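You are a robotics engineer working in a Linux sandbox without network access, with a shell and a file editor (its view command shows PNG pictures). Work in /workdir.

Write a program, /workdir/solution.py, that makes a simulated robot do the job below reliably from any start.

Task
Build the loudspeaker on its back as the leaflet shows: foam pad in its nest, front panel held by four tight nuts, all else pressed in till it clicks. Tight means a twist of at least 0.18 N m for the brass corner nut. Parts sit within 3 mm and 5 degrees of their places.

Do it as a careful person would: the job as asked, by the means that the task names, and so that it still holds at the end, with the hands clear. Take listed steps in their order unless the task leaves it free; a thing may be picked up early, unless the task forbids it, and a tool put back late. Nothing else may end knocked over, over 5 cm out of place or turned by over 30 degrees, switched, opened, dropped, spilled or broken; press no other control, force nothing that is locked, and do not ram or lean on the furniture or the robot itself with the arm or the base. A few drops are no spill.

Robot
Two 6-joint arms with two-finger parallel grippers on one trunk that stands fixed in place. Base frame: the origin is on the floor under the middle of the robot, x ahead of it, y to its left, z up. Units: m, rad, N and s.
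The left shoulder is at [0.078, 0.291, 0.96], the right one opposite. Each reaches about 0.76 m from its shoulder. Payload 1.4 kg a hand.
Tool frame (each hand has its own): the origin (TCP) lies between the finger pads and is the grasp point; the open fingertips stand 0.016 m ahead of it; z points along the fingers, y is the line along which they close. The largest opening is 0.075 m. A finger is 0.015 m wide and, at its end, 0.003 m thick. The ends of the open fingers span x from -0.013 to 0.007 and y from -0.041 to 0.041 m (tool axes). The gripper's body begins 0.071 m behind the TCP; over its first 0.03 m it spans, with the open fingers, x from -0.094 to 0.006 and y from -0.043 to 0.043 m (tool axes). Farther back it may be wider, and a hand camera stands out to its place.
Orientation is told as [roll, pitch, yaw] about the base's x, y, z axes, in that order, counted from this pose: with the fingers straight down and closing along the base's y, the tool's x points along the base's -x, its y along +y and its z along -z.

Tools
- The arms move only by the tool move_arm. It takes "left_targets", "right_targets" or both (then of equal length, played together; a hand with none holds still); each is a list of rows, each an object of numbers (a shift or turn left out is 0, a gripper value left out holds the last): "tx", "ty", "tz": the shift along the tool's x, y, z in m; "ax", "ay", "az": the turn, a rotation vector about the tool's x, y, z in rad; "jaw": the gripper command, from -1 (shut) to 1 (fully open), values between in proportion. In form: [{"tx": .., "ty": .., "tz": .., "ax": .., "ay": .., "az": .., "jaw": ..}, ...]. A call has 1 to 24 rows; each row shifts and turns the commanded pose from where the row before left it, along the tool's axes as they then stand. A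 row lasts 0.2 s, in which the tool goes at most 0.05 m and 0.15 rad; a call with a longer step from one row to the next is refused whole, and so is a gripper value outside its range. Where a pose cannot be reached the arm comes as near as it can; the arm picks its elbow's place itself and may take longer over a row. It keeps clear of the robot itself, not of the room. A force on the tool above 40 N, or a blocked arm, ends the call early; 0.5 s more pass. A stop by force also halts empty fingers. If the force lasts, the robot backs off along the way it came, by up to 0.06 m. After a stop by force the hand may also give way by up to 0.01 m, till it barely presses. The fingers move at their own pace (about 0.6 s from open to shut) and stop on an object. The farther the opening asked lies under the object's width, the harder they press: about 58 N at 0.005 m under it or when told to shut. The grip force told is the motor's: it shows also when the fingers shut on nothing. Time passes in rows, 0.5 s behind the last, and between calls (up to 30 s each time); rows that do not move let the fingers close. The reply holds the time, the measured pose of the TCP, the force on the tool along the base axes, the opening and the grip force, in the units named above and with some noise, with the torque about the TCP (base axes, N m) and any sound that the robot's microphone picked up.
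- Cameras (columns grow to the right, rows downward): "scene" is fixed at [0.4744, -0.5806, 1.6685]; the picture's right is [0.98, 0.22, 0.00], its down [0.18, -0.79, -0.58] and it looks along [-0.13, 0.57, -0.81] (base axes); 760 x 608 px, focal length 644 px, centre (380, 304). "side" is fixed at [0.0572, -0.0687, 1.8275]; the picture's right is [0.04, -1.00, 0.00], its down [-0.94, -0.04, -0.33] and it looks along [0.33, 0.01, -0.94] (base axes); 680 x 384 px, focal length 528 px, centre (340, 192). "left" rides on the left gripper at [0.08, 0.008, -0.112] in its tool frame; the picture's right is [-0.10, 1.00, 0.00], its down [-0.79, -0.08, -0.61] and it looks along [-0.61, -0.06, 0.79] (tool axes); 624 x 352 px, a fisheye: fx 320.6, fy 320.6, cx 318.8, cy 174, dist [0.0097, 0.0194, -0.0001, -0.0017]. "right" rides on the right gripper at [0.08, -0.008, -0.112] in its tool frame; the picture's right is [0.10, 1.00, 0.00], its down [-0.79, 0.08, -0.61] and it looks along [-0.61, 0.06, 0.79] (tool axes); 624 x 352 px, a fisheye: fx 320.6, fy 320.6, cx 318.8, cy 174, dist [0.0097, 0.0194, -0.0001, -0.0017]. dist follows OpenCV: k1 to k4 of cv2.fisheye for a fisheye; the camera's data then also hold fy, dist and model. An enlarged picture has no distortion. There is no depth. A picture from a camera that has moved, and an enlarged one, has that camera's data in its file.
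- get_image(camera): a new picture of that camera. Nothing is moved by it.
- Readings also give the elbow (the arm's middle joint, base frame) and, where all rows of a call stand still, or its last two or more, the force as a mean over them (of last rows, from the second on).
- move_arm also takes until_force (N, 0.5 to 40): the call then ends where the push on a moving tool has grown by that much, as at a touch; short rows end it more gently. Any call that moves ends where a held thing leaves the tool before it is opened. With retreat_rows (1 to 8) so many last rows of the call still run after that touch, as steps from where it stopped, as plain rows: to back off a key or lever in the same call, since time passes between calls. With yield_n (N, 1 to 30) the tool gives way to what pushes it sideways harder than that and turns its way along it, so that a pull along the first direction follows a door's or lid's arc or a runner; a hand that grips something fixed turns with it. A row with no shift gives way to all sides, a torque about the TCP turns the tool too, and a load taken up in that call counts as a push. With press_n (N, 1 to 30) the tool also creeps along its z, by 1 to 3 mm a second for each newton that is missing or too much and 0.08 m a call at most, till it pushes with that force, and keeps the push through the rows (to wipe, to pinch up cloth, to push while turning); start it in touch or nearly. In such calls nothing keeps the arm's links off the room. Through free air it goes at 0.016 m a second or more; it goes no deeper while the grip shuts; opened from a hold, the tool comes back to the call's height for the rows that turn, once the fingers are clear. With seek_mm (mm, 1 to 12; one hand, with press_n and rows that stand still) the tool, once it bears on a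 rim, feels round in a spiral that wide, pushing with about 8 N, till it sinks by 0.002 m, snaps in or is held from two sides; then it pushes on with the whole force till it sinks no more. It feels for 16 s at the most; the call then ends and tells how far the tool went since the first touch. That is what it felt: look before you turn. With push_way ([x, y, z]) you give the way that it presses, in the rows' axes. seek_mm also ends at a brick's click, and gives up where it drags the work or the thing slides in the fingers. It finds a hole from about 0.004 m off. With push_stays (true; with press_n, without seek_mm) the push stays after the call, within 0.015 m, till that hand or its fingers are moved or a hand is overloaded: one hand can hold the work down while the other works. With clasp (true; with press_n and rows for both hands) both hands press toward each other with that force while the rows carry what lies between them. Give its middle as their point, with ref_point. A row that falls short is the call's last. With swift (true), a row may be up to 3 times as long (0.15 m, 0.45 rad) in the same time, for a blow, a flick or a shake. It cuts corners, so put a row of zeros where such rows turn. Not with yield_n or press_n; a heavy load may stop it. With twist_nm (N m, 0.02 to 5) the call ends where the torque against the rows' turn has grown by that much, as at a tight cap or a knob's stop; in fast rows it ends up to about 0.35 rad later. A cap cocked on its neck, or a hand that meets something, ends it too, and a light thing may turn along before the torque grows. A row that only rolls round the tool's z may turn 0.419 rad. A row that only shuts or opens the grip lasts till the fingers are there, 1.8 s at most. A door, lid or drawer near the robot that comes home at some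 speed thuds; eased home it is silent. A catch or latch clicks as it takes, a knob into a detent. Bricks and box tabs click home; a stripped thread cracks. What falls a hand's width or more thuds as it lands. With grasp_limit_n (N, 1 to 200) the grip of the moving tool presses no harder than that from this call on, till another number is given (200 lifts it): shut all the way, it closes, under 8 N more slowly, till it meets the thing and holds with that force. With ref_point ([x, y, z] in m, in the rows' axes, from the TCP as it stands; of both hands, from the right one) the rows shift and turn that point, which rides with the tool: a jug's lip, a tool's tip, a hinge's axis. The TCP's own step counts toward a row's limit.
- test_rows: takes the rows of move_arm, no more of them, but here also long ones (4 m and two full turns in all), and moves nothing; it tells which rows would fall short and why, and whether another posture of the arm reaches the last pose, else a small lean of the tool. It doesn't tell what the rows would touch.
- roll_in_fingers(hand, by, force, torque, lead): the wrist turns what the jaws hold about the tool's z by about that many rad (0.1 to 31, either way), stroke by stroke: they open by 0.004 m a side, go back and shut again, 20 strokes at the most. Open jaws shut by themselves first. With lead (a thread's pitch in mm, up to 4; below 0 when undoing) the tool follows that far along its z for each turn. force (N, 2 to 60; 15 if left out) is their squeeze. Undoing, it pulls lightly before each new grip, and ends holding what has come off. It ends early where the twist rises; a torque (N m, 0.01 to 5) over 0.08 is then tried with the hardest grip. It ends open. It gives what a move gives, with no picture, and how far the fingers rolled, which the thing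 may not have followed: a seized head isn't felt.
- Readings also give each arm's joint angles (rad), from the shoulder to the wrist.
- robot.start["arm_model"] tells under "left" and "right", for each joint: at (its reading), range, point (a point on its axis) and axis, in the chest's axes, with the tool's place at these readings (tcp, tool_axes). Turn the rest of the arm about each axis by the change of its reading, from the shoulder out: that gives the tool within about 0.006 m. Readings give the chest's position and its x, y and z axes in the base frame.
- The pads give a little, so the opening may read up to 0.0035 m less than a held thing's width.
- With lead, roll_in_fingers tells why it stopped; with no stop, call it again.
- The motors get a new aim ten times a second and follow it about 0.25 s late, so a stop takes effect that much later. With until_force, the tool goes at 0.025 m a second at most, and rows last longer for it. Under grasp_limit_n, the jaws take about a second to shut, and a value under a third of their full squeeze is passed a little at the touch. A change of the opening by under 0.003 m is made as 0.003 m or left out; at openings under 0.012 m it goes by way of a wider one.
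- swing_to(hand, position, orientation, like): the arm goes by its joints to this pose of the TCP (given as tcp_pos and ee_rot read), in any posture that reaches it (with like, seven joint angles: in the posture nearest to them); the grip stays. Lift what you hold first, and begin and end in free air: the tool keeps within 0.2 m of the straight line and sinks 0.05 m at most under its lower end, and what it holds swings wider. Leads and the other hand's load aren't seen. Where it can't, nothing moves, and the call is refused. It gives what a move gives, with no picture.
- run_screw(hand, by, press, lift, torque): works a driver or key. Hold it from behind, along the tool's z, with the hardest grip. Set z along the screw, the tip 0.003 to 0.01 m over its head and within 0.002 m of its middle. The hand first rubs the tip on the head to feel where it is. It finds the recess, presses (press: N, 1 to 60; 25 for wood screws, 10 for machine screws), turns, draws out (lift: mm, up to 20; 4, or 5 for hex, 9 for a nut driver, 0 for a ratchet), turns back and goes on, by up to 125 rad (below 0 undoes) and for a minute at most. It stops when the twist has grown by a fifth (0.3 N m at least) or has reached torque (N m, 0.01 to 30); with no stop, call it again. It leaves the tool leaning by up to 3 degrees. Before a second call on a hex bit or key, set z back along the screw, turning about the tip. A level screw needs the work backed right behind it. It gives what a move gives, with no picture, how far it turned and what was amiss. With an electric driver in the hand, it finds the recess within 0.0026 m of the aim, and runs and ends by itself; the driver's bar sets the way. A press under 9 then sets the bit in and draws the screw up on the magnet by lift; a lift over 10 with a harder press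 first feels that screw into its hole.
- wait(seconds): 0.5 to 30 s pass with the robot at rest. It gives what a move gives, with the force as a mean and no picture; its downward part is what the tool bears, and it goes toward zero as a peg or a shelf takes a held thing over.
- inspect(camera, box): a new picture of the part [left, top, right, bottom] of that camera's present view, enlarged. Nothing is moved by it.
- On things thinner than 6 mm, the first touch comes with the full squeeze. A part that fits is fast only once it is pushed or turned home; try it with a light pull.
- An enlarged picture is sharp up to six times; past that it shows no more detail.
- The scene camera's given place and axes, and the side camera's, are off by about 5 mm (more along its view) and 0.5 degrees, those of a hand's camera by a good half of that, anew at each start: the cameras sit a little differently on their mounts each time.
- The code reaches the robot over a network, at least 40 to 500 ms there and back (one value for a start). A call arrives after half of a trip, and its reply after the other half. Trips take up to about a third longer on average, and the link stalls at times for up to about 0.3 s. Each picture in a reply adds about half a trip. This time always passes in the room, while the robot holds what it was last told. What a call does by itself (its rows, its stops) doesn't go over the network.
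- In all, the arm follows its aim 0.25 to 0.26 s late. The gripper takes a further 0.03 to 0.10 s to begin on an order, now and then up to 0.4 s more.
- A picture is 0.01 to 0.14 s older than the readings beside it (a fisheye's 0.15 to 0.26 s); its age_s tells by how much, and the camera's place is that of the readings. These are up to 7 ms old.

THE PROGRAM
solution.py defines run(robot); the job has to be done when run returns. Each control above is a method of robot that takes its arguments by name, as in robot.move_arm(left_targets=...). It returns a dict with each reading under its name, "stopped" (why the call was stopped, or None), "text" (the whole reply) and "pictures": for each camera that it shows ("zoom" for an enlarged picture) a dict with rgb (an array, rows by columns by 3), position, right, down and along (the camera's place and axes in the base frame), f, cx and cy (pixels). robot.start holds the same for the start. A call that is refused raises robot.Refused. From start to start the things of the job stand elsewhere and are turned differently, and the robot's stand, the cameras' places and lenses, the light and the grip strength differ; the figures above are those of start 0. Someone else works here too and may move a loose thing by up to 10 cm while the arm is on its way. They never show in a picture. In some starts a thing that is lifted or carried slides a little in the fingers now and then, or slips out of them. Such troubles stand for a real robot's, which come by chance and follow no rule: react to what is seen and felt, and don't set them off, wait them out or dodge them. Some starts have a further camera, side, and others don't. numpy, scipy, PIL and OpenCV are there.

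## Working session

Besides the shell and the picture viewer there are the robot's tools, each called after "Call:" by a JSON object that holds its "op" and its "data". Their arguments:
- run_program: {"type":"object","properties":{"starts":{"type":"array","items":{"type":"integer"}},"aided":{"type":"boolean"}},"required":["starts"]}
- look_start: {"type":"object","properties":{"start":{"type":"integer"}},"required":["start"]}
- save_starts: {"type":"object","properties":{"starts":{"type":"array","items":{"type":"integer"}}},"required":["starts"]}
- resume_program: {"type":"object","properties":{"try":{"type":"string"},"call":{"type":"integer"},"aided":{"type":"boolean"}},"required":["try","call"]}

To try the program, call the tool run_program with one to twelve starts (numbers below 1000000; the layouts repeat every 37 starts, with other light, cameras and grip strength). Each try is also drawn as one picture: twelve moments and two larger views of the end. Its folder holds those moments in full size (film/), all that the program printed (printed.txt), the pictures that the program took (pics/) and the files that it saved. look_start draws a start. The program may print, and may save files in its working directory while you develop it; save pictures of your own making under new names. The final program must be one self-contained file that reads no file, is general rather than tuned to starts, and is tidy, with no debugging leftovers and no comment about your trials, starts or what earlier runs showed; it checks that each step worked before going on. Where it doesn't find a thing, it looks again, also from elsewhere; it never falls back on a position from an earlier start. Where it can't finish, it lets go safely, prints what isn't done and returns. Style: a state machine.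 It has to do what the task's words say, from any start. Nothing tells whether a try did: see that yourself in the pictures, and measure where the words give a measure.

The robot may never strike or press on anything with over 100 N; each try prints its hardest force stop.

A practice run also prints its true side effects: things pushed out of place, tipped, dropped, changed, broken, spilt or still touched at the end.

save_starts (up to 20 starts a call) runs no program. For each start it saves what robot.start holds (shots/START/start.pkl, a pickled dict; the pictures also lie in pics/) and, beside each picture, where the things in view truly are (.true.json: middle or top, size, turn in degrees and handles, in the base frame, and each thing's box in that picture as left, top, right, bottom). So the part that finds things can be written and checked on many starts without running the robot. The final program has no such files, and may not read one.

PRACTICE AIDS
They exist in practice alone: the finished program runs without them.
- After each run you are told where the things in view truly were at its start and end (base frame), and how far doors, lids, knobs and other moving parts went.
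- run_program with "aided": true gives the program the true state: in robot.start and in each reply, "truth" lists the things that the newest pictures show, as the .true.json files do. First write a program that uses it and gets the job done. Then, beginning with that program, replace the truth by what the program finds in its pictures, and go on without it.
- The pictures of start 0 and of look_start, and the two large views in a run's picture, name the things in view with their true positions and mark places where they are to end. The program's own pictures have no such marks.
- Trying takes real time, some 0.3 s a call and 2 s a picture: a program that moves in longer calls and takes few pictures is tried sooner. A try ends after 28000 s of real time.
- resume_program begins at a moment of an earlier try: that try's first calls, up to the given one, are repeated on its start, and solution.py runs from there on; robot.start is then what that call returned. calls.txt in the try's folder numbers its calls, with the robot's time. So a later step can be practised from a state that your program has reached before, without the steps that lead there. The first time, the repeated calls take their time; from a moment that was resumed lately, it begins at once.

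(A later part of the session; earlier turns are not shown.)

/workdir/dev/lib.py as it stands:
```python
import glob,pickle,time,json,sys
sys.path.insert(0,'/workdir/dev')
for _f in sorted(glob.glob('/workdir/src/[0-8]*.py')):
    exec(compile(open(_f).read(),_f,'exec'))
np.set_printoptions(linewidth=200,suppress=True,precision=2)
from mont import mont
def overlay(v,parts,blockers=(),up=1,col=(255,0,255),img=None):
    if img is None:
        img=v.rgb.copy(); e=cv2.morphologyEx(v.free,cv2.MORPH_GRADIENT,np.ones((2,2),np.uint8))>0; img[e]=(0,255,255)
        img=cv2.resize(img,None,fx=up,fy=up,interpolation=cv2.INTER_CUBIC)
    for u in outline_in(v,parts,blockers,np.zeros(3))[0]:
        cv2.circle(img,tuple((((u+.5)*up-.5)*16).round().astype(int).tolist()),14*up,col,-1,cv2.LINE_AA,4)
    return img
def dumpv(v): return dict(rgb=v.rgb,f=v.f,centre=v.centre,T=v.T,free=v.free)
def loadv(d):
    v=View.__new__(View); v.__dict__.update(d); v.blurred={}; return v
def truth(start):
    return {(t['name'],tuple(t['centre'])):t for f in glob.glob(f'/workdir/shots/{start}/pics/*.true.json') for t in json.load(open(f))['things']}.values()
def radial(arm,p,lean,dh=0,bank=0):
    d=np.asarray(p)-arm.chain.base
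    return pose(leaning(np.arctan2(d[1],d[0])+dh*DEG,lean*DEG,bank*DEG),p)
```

```bash
cd /workdir && ls && wc -l src/* && cat dev/harness.py
```

```text
build.py
dev
pics
runs
shots
solution.py
src
start0
tools_sum.py
view
   133 src/10_math.py
   301 src/20_vision.py
   143 src/30_models.py
   436 src/40_arm.py
   220 src/50_scene.py
   201 src/55_find.py
   222 src/60_plan.py
   217 src/65_bench.py
   414 src/70_builder.py
     4 src/90_main.py
  2291 total
"""dev wrapper: logs, overlays, checkpoints."""
import lib, traceback, os, io, resource
from lib import *
G=type('G',(),{})(); G.calls=0; G.time=0; G.truth=[]; G.n=0; G.b=None; G.f=None; G.notes=[]; G.cab=None; G.depth=0
def log(*a):
    if G.f is None: G.f=open('log.txt','a')
    print(*a,file=G.f,flush=True)
def mm(v): return '['+' '.join('%.1f'%(x*1000) for x in v)+']'
def hl(T):
    h=np.degrees(np.arctan2(-T[0,1],T[1,1])); f=spin(-h*DEG)[:3,:3]@T[:3,2]; return '%.0f/%.0f/%.0f'%(h,np.degrees(np.arctan2(f[0],-f[2])),np.degrees(np.arcsin(T[2,1])))
def wrapm(cls,name):
    def deco(fn):
        old=getattr(cls,name); setattr(cls,name,lambda *a,**k: fn(old,*a,**k))
    return deco
def save(view,parts,tag,blockers=()):
    G.n+=1; cv2.imwrite('my%03d_%s.jpg'%(G.n,tag),overlay(view,parts,blockers)[...,::-1],[cv2.IMWRITE_JPEG_QUALITY,80])
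    pickle.dump(dict(png=cv2.imencode('.jpg',view.rgb,[cv2.IMWRITE_JPEG_QUALITY,97])[1],free=cv2.imencode('.png',view.free)[1],f=view.f,centre=view.centre,T=view.T,things=[(t.kind.name,t.T,t.seated) for t in G.b.scene.things],board=G.b.scene.board,index=G.b.scene.things.index(G.b.thing) if G.b.thing in G.b.scene.things else -1,truth=G.truth),open('v%03d.pkl'%G.n,'wb'))
    return '#%d'%G.n
LONG={'foam':'pad','crossover':'crossover board'}
def true_of(thing):
    """truth of the thing, relative to the estimate (both relative to the cabinet)"""
    S=G.b.scene; c=[t for t in G.truth if t['name'].endswith(LONG.get(thing.kind.name,thing.kind.name))]
    if not c or G.cab is None: return ''
    off=S.board[:3,3]-np.r_[G.cab0[:2],.7705]
    t=min(c,key=lambda t:np.linalg.norm(t['centre']+off-thing.middle))
    return 'err %s y%.0f t%s'%(mm(t['centre']+off-thing.middle),t['yaw'],t['tilt'])+(' at %s'%mm(np.array(t['centre'])-np.r_[G.cab['centre'][:2],.7705]) if G.state in('CHECK','SCREW','TIGHTEN','PRESS') else '')
@wrapm(Link,'__call__')
def _(old,self,control,**k):
    r=old(self,control,**k); G.calls+=1; G.time=r.get('time',G.time)
    if r.get('pictures') and 'truth' in r:
        G.truth=r['truth']; G.cab=([t for t in G.truth if 'cabinet' in t['name']] or [G.cab])[0]
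    extra=[l for l in r['text'].split('\n') if not l.startswith(('left','right','chest','time'))] if control in('move_arm','swing_to','wait') else []
    if extra: log('      !',G.calls,' | '.join(extra)[:260])
    return r
@wrapm(Arm,'look')
def _(old,self,*a,**k):
    G.view=old(self,*a,**k); return G.view
@wrapm(Arm,'learn_from')
def _(old,self,view,marks):
    T=view.T; ok=old(self,view,marks); log('   cal',self.side,ok,mm(gap(T,view.T))); return ok
@wrapm(Arm,'find_fingers')
def _(old,self,views):
    ok=old(self,views); log('   fingers',self.side,ok,mm(gap(np.eye(4),self.grip_frame))); return ok
@wrapm(Arm,'trim')
def _(old,self,point,goal,*a,**k):
    c=G.calls; e=moved(self.T,point)-goal; old(self,point,goal,*a,**k); log('   trim',hl(self.T),mm(e),'->',mm(moved(self.T,point)-goal),G.calls-c,'calls')
def rel(arm,point): return mm(moved(arm.T,point)-G.seat[:3,3])
@wrapm(Arm,'lower')
def _(old,self,point,depth): old(self,point,depth); log('   lower',rel(self,point))
@wrapm(Arm,'rub')
def _(old,self,point,move,angle,force,drag):
    p=moved(self.T,point); old(self,point,move,angle,force,drag); log('   rub',mm(p+move-G.seat[:3,3]),'d%.1f'%drag,'->',rel(self,point),'Fz',self.force[2])
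@wrapm(Arm,'push')
def _(old,self,point,force): old(self,point,force); log('   push',force,rel(self,point),self.force)
@wrapm(Arm,'set_opening')
def _(old,self,o,**k): old(self,o,**k); log('   jaw %.0f -> %.1f'%(o*1000,self.opening*1000))
@wrapm(Arm,'play')
def _(old,self,*a,**k):
    try: old(self,*a,**k)
    finally:
        if 'twist_nm' in k or 'then' in k or k.get('pace')==.6: log('   %s'%('turn %.2f'%k['twist_nm'] if 'twist_nm' in k else 'back' if 'then' in k else 'tighten'),hl(self.T),rel(self,np.array([0,0,.011])),'w %.1f'%(self.opening*1000),'F',self.force,'Mz %+.3f'%self.torque[2],'lag',mm(self.aim-self.q))
def wrapf(name):
    def deco(fn):
        old=getattr(lib,name); setattr(lib,name,lambda *a,**k: fn(old,*a,**k))
    return deco
@wrapf('fit')
def _(old,*a,**k): G.fit=old(*a,**k); return G.fit
@wrapf('find_board')
def _(old,*a): r=old(*a); log('   board %.2f'%r[0],None if r[1] is None else (r[1][:3,3]*1000,np.degrees(yaw_of(r[1])))); return r
@wrapf('search')
def _(old,views,scene,kind,*a):
    r=old(views,scene,kind,*a); log('   search',kind.name,len(views),*['%.2f%s'%(s,mm(moved(inv(scene.board)@T,kind.middle))) for T,s in r[:6]]); return r
@wrapf('likeness')
def _(old,*a): G.colour=old(*a); return G.colour
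@wrapf('silver_end')
def _(old,*a): r=old(*a); log('   silver %.2f'%r); return r
@wrapf('track')
def _(old,view,thing,blockers,*a):
    r=old(view,thing,blockers,*a); G.track=r; return r
@wrapf('refine')
def _(old,*a,**k): G.refine=old(*a,**k); return G.refine
@wrapm(Bench,'note')
def _(old,self,thing,found,view):
    T=thing.T@shift(thing.kind.middle); ok=old(self,thing,found,view); d=gap(T,thing.T@shift(thing.kind.middle))
    log('   see',thing.kind.name,self.arm.side[0],hl(self.arm.T),'%.2f'%found.score,'moved',mm(d[:3]),'%.1fdeg'%np.degrees(np.linalg.norm(d[3:])),'tilt %.0f'%np.degrees(tilt_of(thing.T)),true_of(thing),save(view,[(thing.kind.shape,found.T)],thing.kind.name,self.scene.parts(thing))); return ok
@wrapm(Bench,'sight_held')
def _(old,self,arm):
    H=arm.H@shift(arm.held.kind.middle); old(self,arm)
    if not arm.held.kind.soft: log('   held %.2f'%G.track.score,mm(gap(H,arm.H@shift(arm.held.kind.middle))),'w %.1f'%(arm.opening*1000),true_of(arm.held),save(G.view,[arm.held.part],'held'))
@wrapm(Bench,'sight_cabinet')
def _(old,self,arm,point,view=None):
    T0=self.scene.cabinet.T; parts=[t.part for t in self.scene.assembly]
    try: T=old(self,arm,point,view)
    except Trouble: log('   cabinet FAILED %.2f'%G.fit.score,save(G.view,parts,'cabfail')); raise
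    m=T@inv(T0); log('   cabinet %.2f/%d'%(G.fit.score,G.fit.count),mm(moved(m,point)-point),mm(rotvec(m[:3,:3])),'total',mm(gap(self.scene.board,T)[[0,1,5]]),save(G.view,[(s,m@P) for s,P in parts],'cab',self.scene.parts(*self.scene.assembly))); return T
@wrapm(Bench,'sight_stud')
def _(old,self,arm,seat):
    r=old(self,arm,seat); log('   stud %.2f/%d'%(G.fit.score,G.fit.count),mm((r-seat)[:3,3])); return r
@wrapm(Bench,'sight_landing')
def _(old,self,arm,place):
    off=old(self,arm,place); log('   landed %.2f'%G.refine.score,'off [%.2f %.2f %.1f]'%tuple(off*1000),'tilt %.1f'%np.degrees(tilt_of(G.refine.T)),'Fz',arm.force[2],save(G.view,[(arm.held.kind.shape,G.refine.T)],'landed')); return off
@wrapm(Arm,'touch_down')
def _(old,self,q,point):
    old(self,q,point); log('   peck',hl(self.T),rel(self,point),'lag',mm(self.aim-self.q))
@wrapm(Builder,'sight_seat')
def _(old,self,arm): G.seat=old(self,arm); return G.seat
@wrapm(Builder,'sight_nut')
def _(old,self):
    new=self.step.stroke is None
    try: seat,h=old(self)
    except Lost: log('   nut FAILED %.2f'%G.refine.score,save(G.view,[self.thing.part],'nutfail')); raise
    k=self.step.stroke
    if new: log('   stroke',k.arm.side,np.degrees(k[1:]).round())
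    log('   nut %.2f height %.1f'%(G.refine.score,h*1000),true_of(self.thing),save(G.view,[(self.thing.kind.shape,G.refine.T)],'nut')); return seat,h
@wrapm(Builder,'work_in')
def _(old,self,seat,height):
    old(self,seat,height); log('   in',rel(self.move.arm,self.move.arm.H[:3,3]))
@wrapm(Builder,'plan')
def _(old,self):
    s=old(self); m=self.move
    if s is State.PICK: log('   plan',self.thing.kind.name,m.arm.side,'%.1f'%m.cost,'final' if self.final else 'relay to '+mm((inv(self.scene.board)@m.place.T)[:3,3]),hl(m.pick.T),hl(m.place.T),'G',mm(m.G[:3,3]),'open',mm([m.pick.opening,m.place.opening]))
    else: log('   plan failed',self.trouble); G.notes.append(self.step.name+':noway')
    return s
class Out(pickle.Pickler):
    def persistent_id(s,o):
        if o is G.b.bench.link: return 'link'
        if o is G.b.bench.fixed: return 'fixed'
        if o is G.b.bench.kinds: return 'kinds'
        if isinstance(o,Kind): return o.name
def checkpoint(state):
    if not os.path.exists('fixed.pkl'): pickle.dump(G.b.bench.fixed,open('fixed.pkl','wb'))
    t,G.b.trouble=G.b.trouble,G.b.trouble if isinstance(G.b.trouble,Trouble) else None
    open('index.txt','a').write('%.3f %s/ck%04d.pkl\n'%(G.time,os.getcwd(),G.calls))
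    Out(open('ck%04d.pkl'%G.calls,'wb')).dump(dict(b=G.b,state=state.name,calls=G.calls,time=G.time,clicks=G.b.bench.link.clicks,cab0=G.cab0,cab=G.cab,n=G.n)); G.b.trouble=t
def restore(path,robot):
    link=Link(robot) if robot else None; kinds=make_kinds(); u=pickle.Unpickler(open(path,'rb'))
    known=dict(kinds,link=link,kinds=kinds,fixed=pickle.load(open(os.path.dirname(path)+'/fixed.pkl','rb'))); u.persistent_load=known.get
    d=u.load(); G.b=d['b']; G.calls=d['calls']; G.time=d['time']; G.cab0=d['cab0']; G.cab=d['cab']; G.n=d['n']; G.seat=G.b.seat if G.b.steps and G.b.scene else np.eye(4); G.colour=[0]
    if link: link.clicks=d['clicks']; link.arms=G.b.bench.arms
    return State[d['state']]
@wrapm(Builder,'enter')
def _(old,self,state):
    if G.stop(self,state): G.stop=lambda *a:False; state=State.FINISH
    G.state=state.name
    if state not in(State.CHOOSE,): log('%s %s c%d t%.0f'%(state.name,self.step.name if self.steps else '',G.calls,G.time))
    checkpoint(state)
    if state is State.SEARCH: G.notes.append(self.step.name+':search')
    try: return old(self,state)
    except Exception as e:
        log('   TROUBLE',repr(e) if isinstance(e,Trouble) else ' / '.join('%s:%d'%(f.name,f.lineno) for f in traceback.extract_tb(e.__traceback__) if 'harness' not in f.filename)+' '+repr(e)); G.notes.append('%s:%s:%s'%(self.step.name if self.steps else '',state.name,type(e).__name__))
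        if not isinstance(e,Trouble) or len(G.notes)>G.limit: G.stop=lambda *a:True
        raise
lib.print=log
def main(robot,skip=(),stop=lambda b,s:False,resume=None,limit=6):
    G.stop=stop; G.limit=limit
    if robot.start['time']>0:
        path=min(((abs(float(l.split()[0])-robot.start['time']),-i,l.split()[1]) for f in glob.glob('/workdir/runs/%s*/index.txt'%resume) for i,l in enumerate(open(f))))[2]
        state=restore(path,robot); log('RESUMED',path)
    else:
        G.b=Builder(robot); state=State.SURVEY; G.cab=([t for t in robot.start.get('truth',[]) if 'cabinet' in t['name']] or [None])[0]; G.cab0=G.cab and G.cab['centre']; G.colour=[0]
    G.skip=skip
    if skip:
        @wrapm(Builder,'choose')
        def _(old,self):
            while self.steps and self.step.name in skip: self.steps.pop(0)
            return old(self)
    G.b.run(state)
    print('left:',[s.name for s in G.b.steps],'t %.0f cpu %.0f mem %.0f'%(G.time,time.process_time(),resource.getrusage(0).ru_maxrss/1024),*G.notes[:12])
```

```bash
cd /workdir && cat src/70_builder.py
```

```text
# ---------------------------------------------------------------- the state machine

State = Enum("State", "SURVEY CHOOSE SEARCH LOOK PLAN PICK SET_DOWN INSERT CHECK PRESS SCREW TIGHTEN RECOVER FINISH DONE")
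MAX_TROUBLES, MAX_STATES = 14, 120
PRESS_FORCES = (4, 9, 15, 21, 27, 32)
RUNNING_GRIP, SEATING_TWIST, TIGHT_TWIST = 14, 0.15, 0.36
FREE_THREAD, NUT_STIFFNESS = 0.006, 1.5


class Step:
    """A step of the leaflet, and how it has gone so far."""

    def __init__(self, name, seat):
        self.name, self.seat = name, shift(np.array(seat) * MM)
        self.troubles = self.states = self.searches = self.presses = self.deliveries = self.false_stops = 0
        self.clicks, self.last_seen, self.stroke, self.unconfirmed = None, None, None, False


class Builder:
    """Each state is a method that does one thing, checks it and returns the next state."""

    def __init__(self, robot):
        self.bench, self.steps = Bench(robot), [Step(*step) for step in LEAFLET]
        self.thing = self.move = self.trouble = None
        self.final = self.aside = self.surveyed = False

    @property
    def scene(self):
        return self.bench.scene

    @property
    def step(self):
        return self.steps[0]

    @property
    def seat(self):
        return self.scene.cabinet.T @ self.step.seat

    @property
    def clicked(self):
        return self.thing.kind.clicks and self.step.clicks is not None and self.bench.link.clicks > self.step.clicks

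    def run(self, state=State.SURVEY):
        while state is not State.DONE:
            try:
                state = self.enter(state)
            except Exception as trouble:
                self.trouble, state = trouble, State.RECOVER
                self.step.troubles += 1

    def enter(self, state):
        if self.steps:
            self.step.states += 1
            if self.step.states > MAX_STATES or self.step.troubles > MAX_TROUBLES:
                state = State.FINISH
        return getattr(self, state.name.lower())()

    def survey(self):
        """Finds the board, learns where the hands truly are, and finds the parts."""
        self.bench.find_board()
        views = self.bench.calibrate()
        self.bench.take_stock(views + self.bench.tiles(), [step.name for step in self.steps])
        self.surveyed = True
        return State.CHOOSE

    def choose(self):
        """Takes up the leaflet's next step with the handiest part for it."""
        if not self.steps:
            return State.FINISH
        things = self.scene.loose(self.step.name)
        if not things:
            return State.SEARCH
        self.thing = min(things, key=lambda thing: thing.failures + np.linalg.norm(thing.middle - self.seat[:3, 3]))
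        self.aside = False
        return State.LOOK

    def search(self):
        """Looks for a missing part: round the place where it was last seen, and next time all over the table."""
        bench, step = self.bench, self.step
        step.searches += 1
        if step.last_seen is not None and step.searches % 2:
            views = bench.views_round(step.last_seen)
        else:
            views = [view for arm in bench.arms for view in bench.outlooks(arm)] + bench.tiles()
            self.scene.things = [thing for thing in self.scene.things if thing.seated or thing is self.scene.panel]
            step.troubles += 2
            if step.searches > 3:
                bench.mirages.clear()
        bench.take_stock(views, [step.name for step in self.steps])
        return State.CHOOSE

    def look(self):
        """Finds how the part lies; of the capacitor also which end is the silver one."""
        bench, thing = self.bench, self.thing
        if thing.misses > 2 or not (bench.examine(thing) or bench.examine(thing, unit(Z + np.cross(Z, bench.arm.T[:3, 0])))):
            self.scene.things.remove(thing)
            bench.mirages.append((thing.kind, thing.middle))
            self.step.last_seen = thing.middle
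            return State.SEARCH
        if thing.kind.name == "capacitor":
            near = thing.T[:3, 2] * np.sign(thing.T[:3, 2] @ (bench.arm.chain.base - thing.middle))
            for end in (near, -near):
                if thing.up < 0.5:
                    bench.examine(thing, unit(end + 0.5 * Z))
        return State.PLAN

    def plan(self):
        """Plans the part's next move. If there is none, another part is tried, or a neighbour is put aside."""
        thing = self.thing
        self.step.deliveries = self.step.presses = 0
        try:
            self.move, self.final = plan_move(self.scene, self.bench.arms, thing, None if self.aside else self.seat)
        except NoWay as trouble:
            thing.failures += 1
            self.trouble, self.step.troubles = trouble, self.step.troubles + 1
            near = [other for other in self.scene.things if not other.seated and other.failures < thing.failures
                    and other is not self.scene.panel and np.linalg.norm(other.middle - thing.middle) < other.kind.reach + 0.07]
            if self.aside or not near or any(other.failures < thing.failures for other in self.scene.loose(self.step.name)):
                return State.CHOOSE
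            self.thing, self.aside = min(near, key=lambda other: np.linalg.norm(other.middle - thing.middle)), True
            return State.LOOK
        return State.PICK

    def pick(self):
        """Looks once more from just above the part, grips it and lifts it."""
        bench, thing, move, planned = self.bench, self.thing, self.move, self.thing.T
        arm, kind = move.arm, thing.kind
        bench.travel(arm, shift(0, 0, PICK_LIFT) @ move.pick.T, move.pick.opening)
        self.step.unconfirmed = not bench.sight_resting(arm, thing) and not self.step.unconfirmed
        T = bench.goal = thing.T @ inv(planned) @ move.pick.T
        change = gap(move.pick.T, T)
        if self.step.unconfirmed:
            return State.LOOK
        if np.linalg.norm(change[:3]) > 0.005 or np.linalg.norm(change[3:]) > 10 * DEG:
            return State.PLAN
        arm.glide(shift(0, 0, 0.012) @ T)
        arm.arrive(T)
        arm.trim(np.zeros(3), T[:3, 3], 0.0012, tries=3)
        arm.set_opening(0, grasp_limit_n=kind.grip)
        if not 0.55 * move.width < arm.opening < move.width + 0.007:
            thing.misses += 1
            raise Lost(f"the fingers missed the {kind.name}")
        thing.T = pinched(thing, move.G, arm.T)
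        if not kind.soft:
            bench.sight_resting(arm, thing, tilt=0.02)
        arm.held, arm.H, arm.calibration.load = thing, inv(arm.T) @ thing.T, kind.weight
        arm.rise(PICK_LIFT)
        self.check_hold()
        return State.INSERT if self.final else State.SET_DOWN

    def check_hold(self):
        if self.move.arm.opening < 0.5 * self.move.width:
            raise Trouble(f"the {self.thing.kind.name} has slipped out of the fingers")

    def hand_for(self, T):
        """The hand's pose, as near as may be to the planned one, that puts the held part at T."""
        kind, H, planned = self.thing.kind, self.move.arm.H, self.move.place.T
        if kind.turns:
            return min(T @ kind.spins() @ inv(H), key=lambda hand: np.linalg.norm(gap(hand, planned)[3:]))
        R = swing((planned @ H)[:3, 2], T[:3, 2]) @ planned[:3, :3]
        return pose(R, moved(T, kind.middle) - R @ moved(H, kind.middle))

    def let_go(self):
        arm = self.move.arm
        arm.calibration.load = 0.0
        arm.relax()
        self.thing.T, arm.held = arm.T @ arm.H, None
        arm.set_opening(self.move.place.opening, grasp_limit_n=200)
        arm.rise(0.03)

    def set_down(self):
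        """Puts the part down, to take it anew or to have it out of the way."""
        arm, kind, place = self.move.arm, self.thing.kind, self.move.place.T @ inv(self.move.G)
        self.bench.travel(arm, shift(0, 0, 0.02) @ self.hand_for(place))
        self.check_hold()
        self.bench.sight_held(arm)
        arm.glide(shift(0, 0, 0.005) @ self.hand_for(place))
        arm.glide(shift(0, 0, -0.002) @ self.hand_for(place), pace=0.15, free=False)
        for _ in range(2):
            height = (moved(arm.T @ arm.H, kind.middle) - moved(place, kind.middle))[2]
            if height > 0.0015:
                arm.lower(arm.H[:3, 3], height + 0.001)
        if height > 0.004:
            arm.barred.append(self.bench.goal)
        self.let_go()
        self.thing.T = shift(0, 0, (moved(place, kind.middle) - self.thing.middle)[2]) @ self.thing.T
        return State.CHOOSE if self.aside else State.LOOK

    def insert(self):
        """Lines the held part up with its seat by sight, works it in and presses it home."""
        bench, step, kind, arm = self.bench, self.step, self.thing.kind, self.move.arm
        step.deliveries += 1
        step.clicks = bench.link.clicks
        bench.travel(arm, self.hand_for(shift(0, 0, kind.entry + kind.hover) @ self.seat))
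        self.check_hold()
        seat = self.sight_seat(arm)
        if kind.name == "nut":
            step.seat = bench.sight_stud(arm, step.seat)
        arm.glide(self.hand_for(shift(0, 0, kind.entry + 0.004) @ seat), pace=0.3)
        seat = self.sight_seat(arm)
        (self.thread_on if kind.name == "nut" else self.fit_in)(arm, seat)
        self.let_go()
        return State.SCREW if kind.name == "nut" else State.CHECK

    def fit_in(self, arm, seat):
        kind, tip = self.thing.kind, arm.H[:3, 3]
        arm.trim(tip, seat[:3, 3] + kind.entry * Z, 0.0005, self.hand_for(seat)[:3, :3] if kind.turns else None, (0.002, 0.006))
        arm.lower(tip, moved(arm.T, tip)[2] - seat[2, 3] - max(kind.entry - 0.0045, -0.0005))
        self.work_in(seat, max(kind.entry - 0.0035, 0.0035 if kind.short else 0.002))
        arm.glide(self.hand_for(shift(0, 0, kind.short) @ seat), pace=0.15, free=False)
        self.work_in(seat, kind.short + 0.0025)
        if not kind.short:
            self.bear_on(arm, tip, PRESS_FORCES if kind.clicks else (3,))

    def thread_on(self, arm, seat):
        """Sets the held nut down on the stud's end, sees how far off it is, and sets it down anew till it drops on."""
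        tip, entry = arm.H[:3, 3], self.thing.kind.entry
        q, move, sight = arm.q, seat[:3, 3] + entry * Z - moved(arm.T, tip), seat[:3, 3] - moved(arm.T, arm.eye)
        doubts = 0.0003 * np.array([unit(np.cross(Z, sight)), unit(sight * [1, 1, 0]) / unit(sight)[2]])
        for count in range(20):
            q = q + arm.fine_step(tip, move, None)[0]
            arm.touch_down(q, tip)
            off = self.bench.sight_landing(arm, self.step.seat[:3, 3] + entry * Z)
            if off[2] < (FREE_THREAD - entry) / 2 and np.linalg.norm((moved(arm.T, tip) - seat[:3, 3])[:2]) < 0.007:
                return
            wish = np.sqrt(max(count - 2, 0) / 2) * np.array([np.cos(2.4 * count), np.sin(2.4 * count)]) @ doubts
            move = (wish - off) * [1, 1, 0]
            move = unit(move) * (min(0.7 * np.linalg.norm(move), 0.002) if count else min(np.linalg.norm(move), 0.004))
        raise Trouble("the nut does not go on its stud")

    def sight_seat(self, arm):
        if arm.held:
            self.bench.sight_held(arm)
        return self.bench.sight_cabinet(arm, self.seat[:3, 3]) @ self.step.seat

    def work_in(self, seat, height):
        """Rubs the held part to and fro over its seat, in a widening spiral, till it has sunk to that height."""
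        arm, kind, tip, drag = self.move.arm, self.thing.kind, self.move.arm.H[:3, 3], 0.2
        for count in range(24):
            here = moved(arm.T, tip)
            if here[2] - seat[2, 3] < height or self.clicked:
                return
            move = (seat[:3, 3] - here + turn(Z * 2.4 * count) @ X * 0.0005 * np.sqrt(count)) * [1, 1, 0]
            move += 0.001 * unit(move)
            angle = gap(arm.T, self.hand_for(seat))[5] + 0.0004 / kind.reach * (count % 3 - 1) if kind.turns else None
            force = 2 + count % 4 // 3 * 2
            arm.rub(tip, move, angle, force, drag * force)
            drag = np.clip(drag + 50 * (here + move - moved(arm.T, tip)) @ unit(move), 0, 0.8)
        raise Trouble(f"the {kind.name} does not go in")

    def bear_on(self, arm, point, forces):
        """Pushes down harder and harder, till the part clicks or the hand slides off."""
        start = moved(arm.T, point)
        for force in forces:
            if self.clicked or np.linalg.norm(moved(arm.T, point) - start) > 0.007 + self.thing.kind.short + 0.0007 * force:
                break
            arm.push(point, force)
        arm.relax()

    def check(self):
        """A click tells that the part is home; without one, it is looked at."""
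        bench, thing, kind = self.bench, self.thing, self.thing.kind
        if self.clicked:
            return self.done()
        arm, on_studs = bench.face(thing), thing is self.scene.panel
        seat = self.seat if on_studs else self.sight_seat(arm)
        if not bench.sight_resting(arm, thing, lift=0.003, tilt=0.03, perhaps=seat):
            return State.LOOK
        aside, above = np.linalg.norm((thing.middle - moved(seat, kind.middle))[:2]), thing.T[2, 3] - seat[2, 3]
        turned = min(np.linalg.norm(gap(T, thing.T)[3:]) for T in seat @ kind.spins()) if kind.turns else tilt_of(thing.T)
        aside -= 0.003 * on_studs
        if not kind.clicks and aside < 0.0025 and above < 0.0025 and turned < 3.5 * DEG and tilt_of(thing.T) < 0.003 / kind.reach:
            return self.done()
        pressable = aside < 0.004 and above < kind.entry + 0.002 and turned < 15 * DEG
        return State.PRESS if pressable and self.step.presses < 3 else State.PLAN

    def press(self):
        """Presses the part home with the fingertips."""
        thing, kind, before = self.thing, self.thing.kind, self.thing.T
        self.step.presses += 1
        arm, T = plan_press(self.scene, self.bench.arms, thing)
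        self.bench.travel(arm, shift(0, 0, 0.015) @ T, kind.press.opening)
        self.bench.sight_resting(arm, thing)
        T = shift((thing.T - before)[:3, 3]) @ T
        arm.arrive(shift(0, 0, 0.004) @ T)
        arm.trim(FINGERTIP, moved(T, FINGERTIP), 0.0008, above=(0.002, 0.004), tries=3)
        arm.glide(shift(0, 0, min(self.seat[2, 3] - thing.T[2, 3], 0)) @ T, pace=0.15, free=False)
        self.bear_on(arm, FINGERTIP, PRESS_FORCES if kind.clicks else (3, 6))
        arm.rise(0.03)
        return State.CHECK

    def done(self):
        self.thing.T, self.thing.seated = self.seat, True
        self.steps.pop(0)
        return State.CHOOSE

    def sight_nut(self):
        """The pose of the nut's seat as the turning arm sees it, and how high the nut still stands above it."""
        nut, step = self.thing, self.step
        if step.stroke is None:
            nut.T = shift(0, 0, FREE_THREAD) @ self.seat
            step.stroke = plan_stroke(self.scene, self.bench.arms, nut, self.seat)
        stroke, arm = step.stroke, step.stroke.arm
        if arm is not self.bench.arm or np.linalg.norm(arm.T[:3, 3] - nut.middle) > 0.02:
            self.bench.travel(arm, on_nut(stroke, nut.T[:3, 3] + 0.012 * Z, stroke.middle), NUT_OPENING)
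        seat = self.sight_seat(arm)
        T = shift(0, 0, nut.T[2, 3] - self.seat[2, 3]) @ seat
        found = refine([arm.look("close", at=nut.middle)], nut.kind, T, self.scene.parts(nut), 0.0003, 0.003)
        if found.score < SEEN:
            step.stroke = None
            raise Lost("the nut is not on its stud")
        height = found.T[2, 3] - seat[2, 3]
        nut.T = shift(0, 0, height) @ self.seat
        return seat, height

    def screw(self):
        """Runs the nut down with a few strokes of a light grip, till it bears on the panel."""
        seat, height = self.sight_nut()
        stroke, arm = self.step.stroke, self.step.stroke.arm
        if height > FREE_THREAD + 0.003:
            self.step.stroke = None
            return State.PLAN
        span = stroke.first - stroke.last
        for _ in range(int(np.clip(2.5 * 2 * np.pi / span, 3, 6))):
            base = seat[:3, 3] + max(height, 0) * Z
            back = nut_arc(stroke, base, heading_of(arm.T, stroke.middle), stroke.first, hop=0.004)
            arm.play([arm.q + arm.lead(STILL)] + arm.sweep(back), rest=3, pace=2.5, opening=NUT_OPENING, then=0.015,
                     swift=True, grasp_limit_n=RUNNING_GRIP)
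            try:
                arm.play(arm.sweep(nut_arc(stroke, base, stroke.first, stroke.last), push=2 if height > 0.004 else 0.5),
                         pace=2.5, swift=True, twist_nm=SEATING_TWIST + 0.04 * self.step.false_stops)
            except OutOfReach:
                raise
            except Stopped:
                self.off_nut(arm)
                return State.TIGHTEN
            height -= span / (2 * np.pi) * MM
        self.thing.T = shift(0, 0, max(height, 0)) @ self.seat
        arm.play([arm.q + arm.lead(STILL)], rest=1, opening=NUT_OPENING)
        return State.SCREW if height > -0.001 else State.TIGHTEN

    def off_nut(self, arm):
        arm.relax()
        arm.set_opening(NUT_OPENING)
        arm.rise(0.022)

    def tighten(self):
        """Turns the nut on in small steps with the full grip, till it stands the twist."""
        seat, height = self.sight_nut()
        stroke, arm, base = self.step.stroke, self.step.stroke.arm, seat[:3, 3]
        self.step.false_stops += 1
        if height > 0.003:
            return State.SCREW
        heading, twist = min(stroke.first, stroke.middle + 50 * DEG), 0.0
        T = on_nut(stroke, base, heading)
        self.bench.travel(arm, shift(0, 0, 0.008) @ T, NUT_OPENING)
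        arm.arrive(T)
        arm.trim(np.zeros(3), T[:3, 3], 0.0012, tries=3)
        arm.set_opening(0, grasp_limit_n=200)
        if not 0.017 < arm.opening < 0.026:
            raise Trouble("the fingers missed the nut")
        grip = inv(T) @ arm.T
        while twist < TIGHT_TWIST and heading > stroke.last:
            step = np.clip((TIGHT_TWIST + 0.05 - twist) / NUT_STIFFNESS, 2 * DEG, 10 * DEG)
            arm.play(arm.sweep(on_nut(stroke, base, heading - step * np.array([0, 1])) @ grip)[1:], rest=2, pace=0.6)
            heading, twist = heading - step, arm.torque[2]
        holds = twist >= TIGHT_TWIST and arm.opening > 0.017
        self.off_nut(arm)
        return self.done() if holds else State.SCREW

    def recover(self):
        """Backs the hand off after a trouble, and finds the state to go on from."""
        bench, arm, trouble = self.bench, self.bench.arm, self.trouble
        print(f"{self.step.name}: {trouble}")
        arm.read(bench.link("wait", seconds=1))
        if isinstance(trouble, OutOfReach):
            arm.barred.append(bench.goal)
            self.step.stroke = None
        if arm.held and arm.opening < 0.5 * self.move.width:
            arm.held.T = self.scene.dropped(arm.held.kind, arm.T @ arm.H)
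            arm.held, arm.calibration.load = None, 0.0
        arm.relax()
        if not arm.held:
            arm.set_opening(arm.opening + 0.012, grasp_limit_n=200)
        arm.rise(0.03)
        if not self.surveyed:
            self.step.troubles += 3
            return State.SURVEY
        if arm.held:
            if not self.final or self.step.deliveries > 2 or isinstance(trouble, OutOfReach):
                self.move, self.final = self.move._replace(place=self.move.pick), False
            return State.INSERT if self.final else State.SET_DOWN
        if self.thing not in self.scene.things or self.thing.seated:
            return State.CHOOSE
        if np.linalg.norm((self.thing.T - self.seat)[:2, 3]) < 0.005 and not self.aside and not isinstance(trouble, Lost):
            return State.SCREW if self.step.name == "nut" else State.CHECK
        return State.LOOK

    def finish(self):
        """Lets go of what is still held, takes the hands clear and tells what is not done."""
        for arm in self.bench.arms:
            with suppress(Exception):
                if arm.held:
                    self.move = self.move._replace(place=self.move.pick)
                    self.set_down()
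            with suppress(Exception):
                self.bench.park(arm)
        if self.steps:
            print(f"Not done: {', '.join(step.name for step in self.steps)} ({self.trouble})")
        else:
            print("The loudspeaker is built.")
        return State.DONE
```

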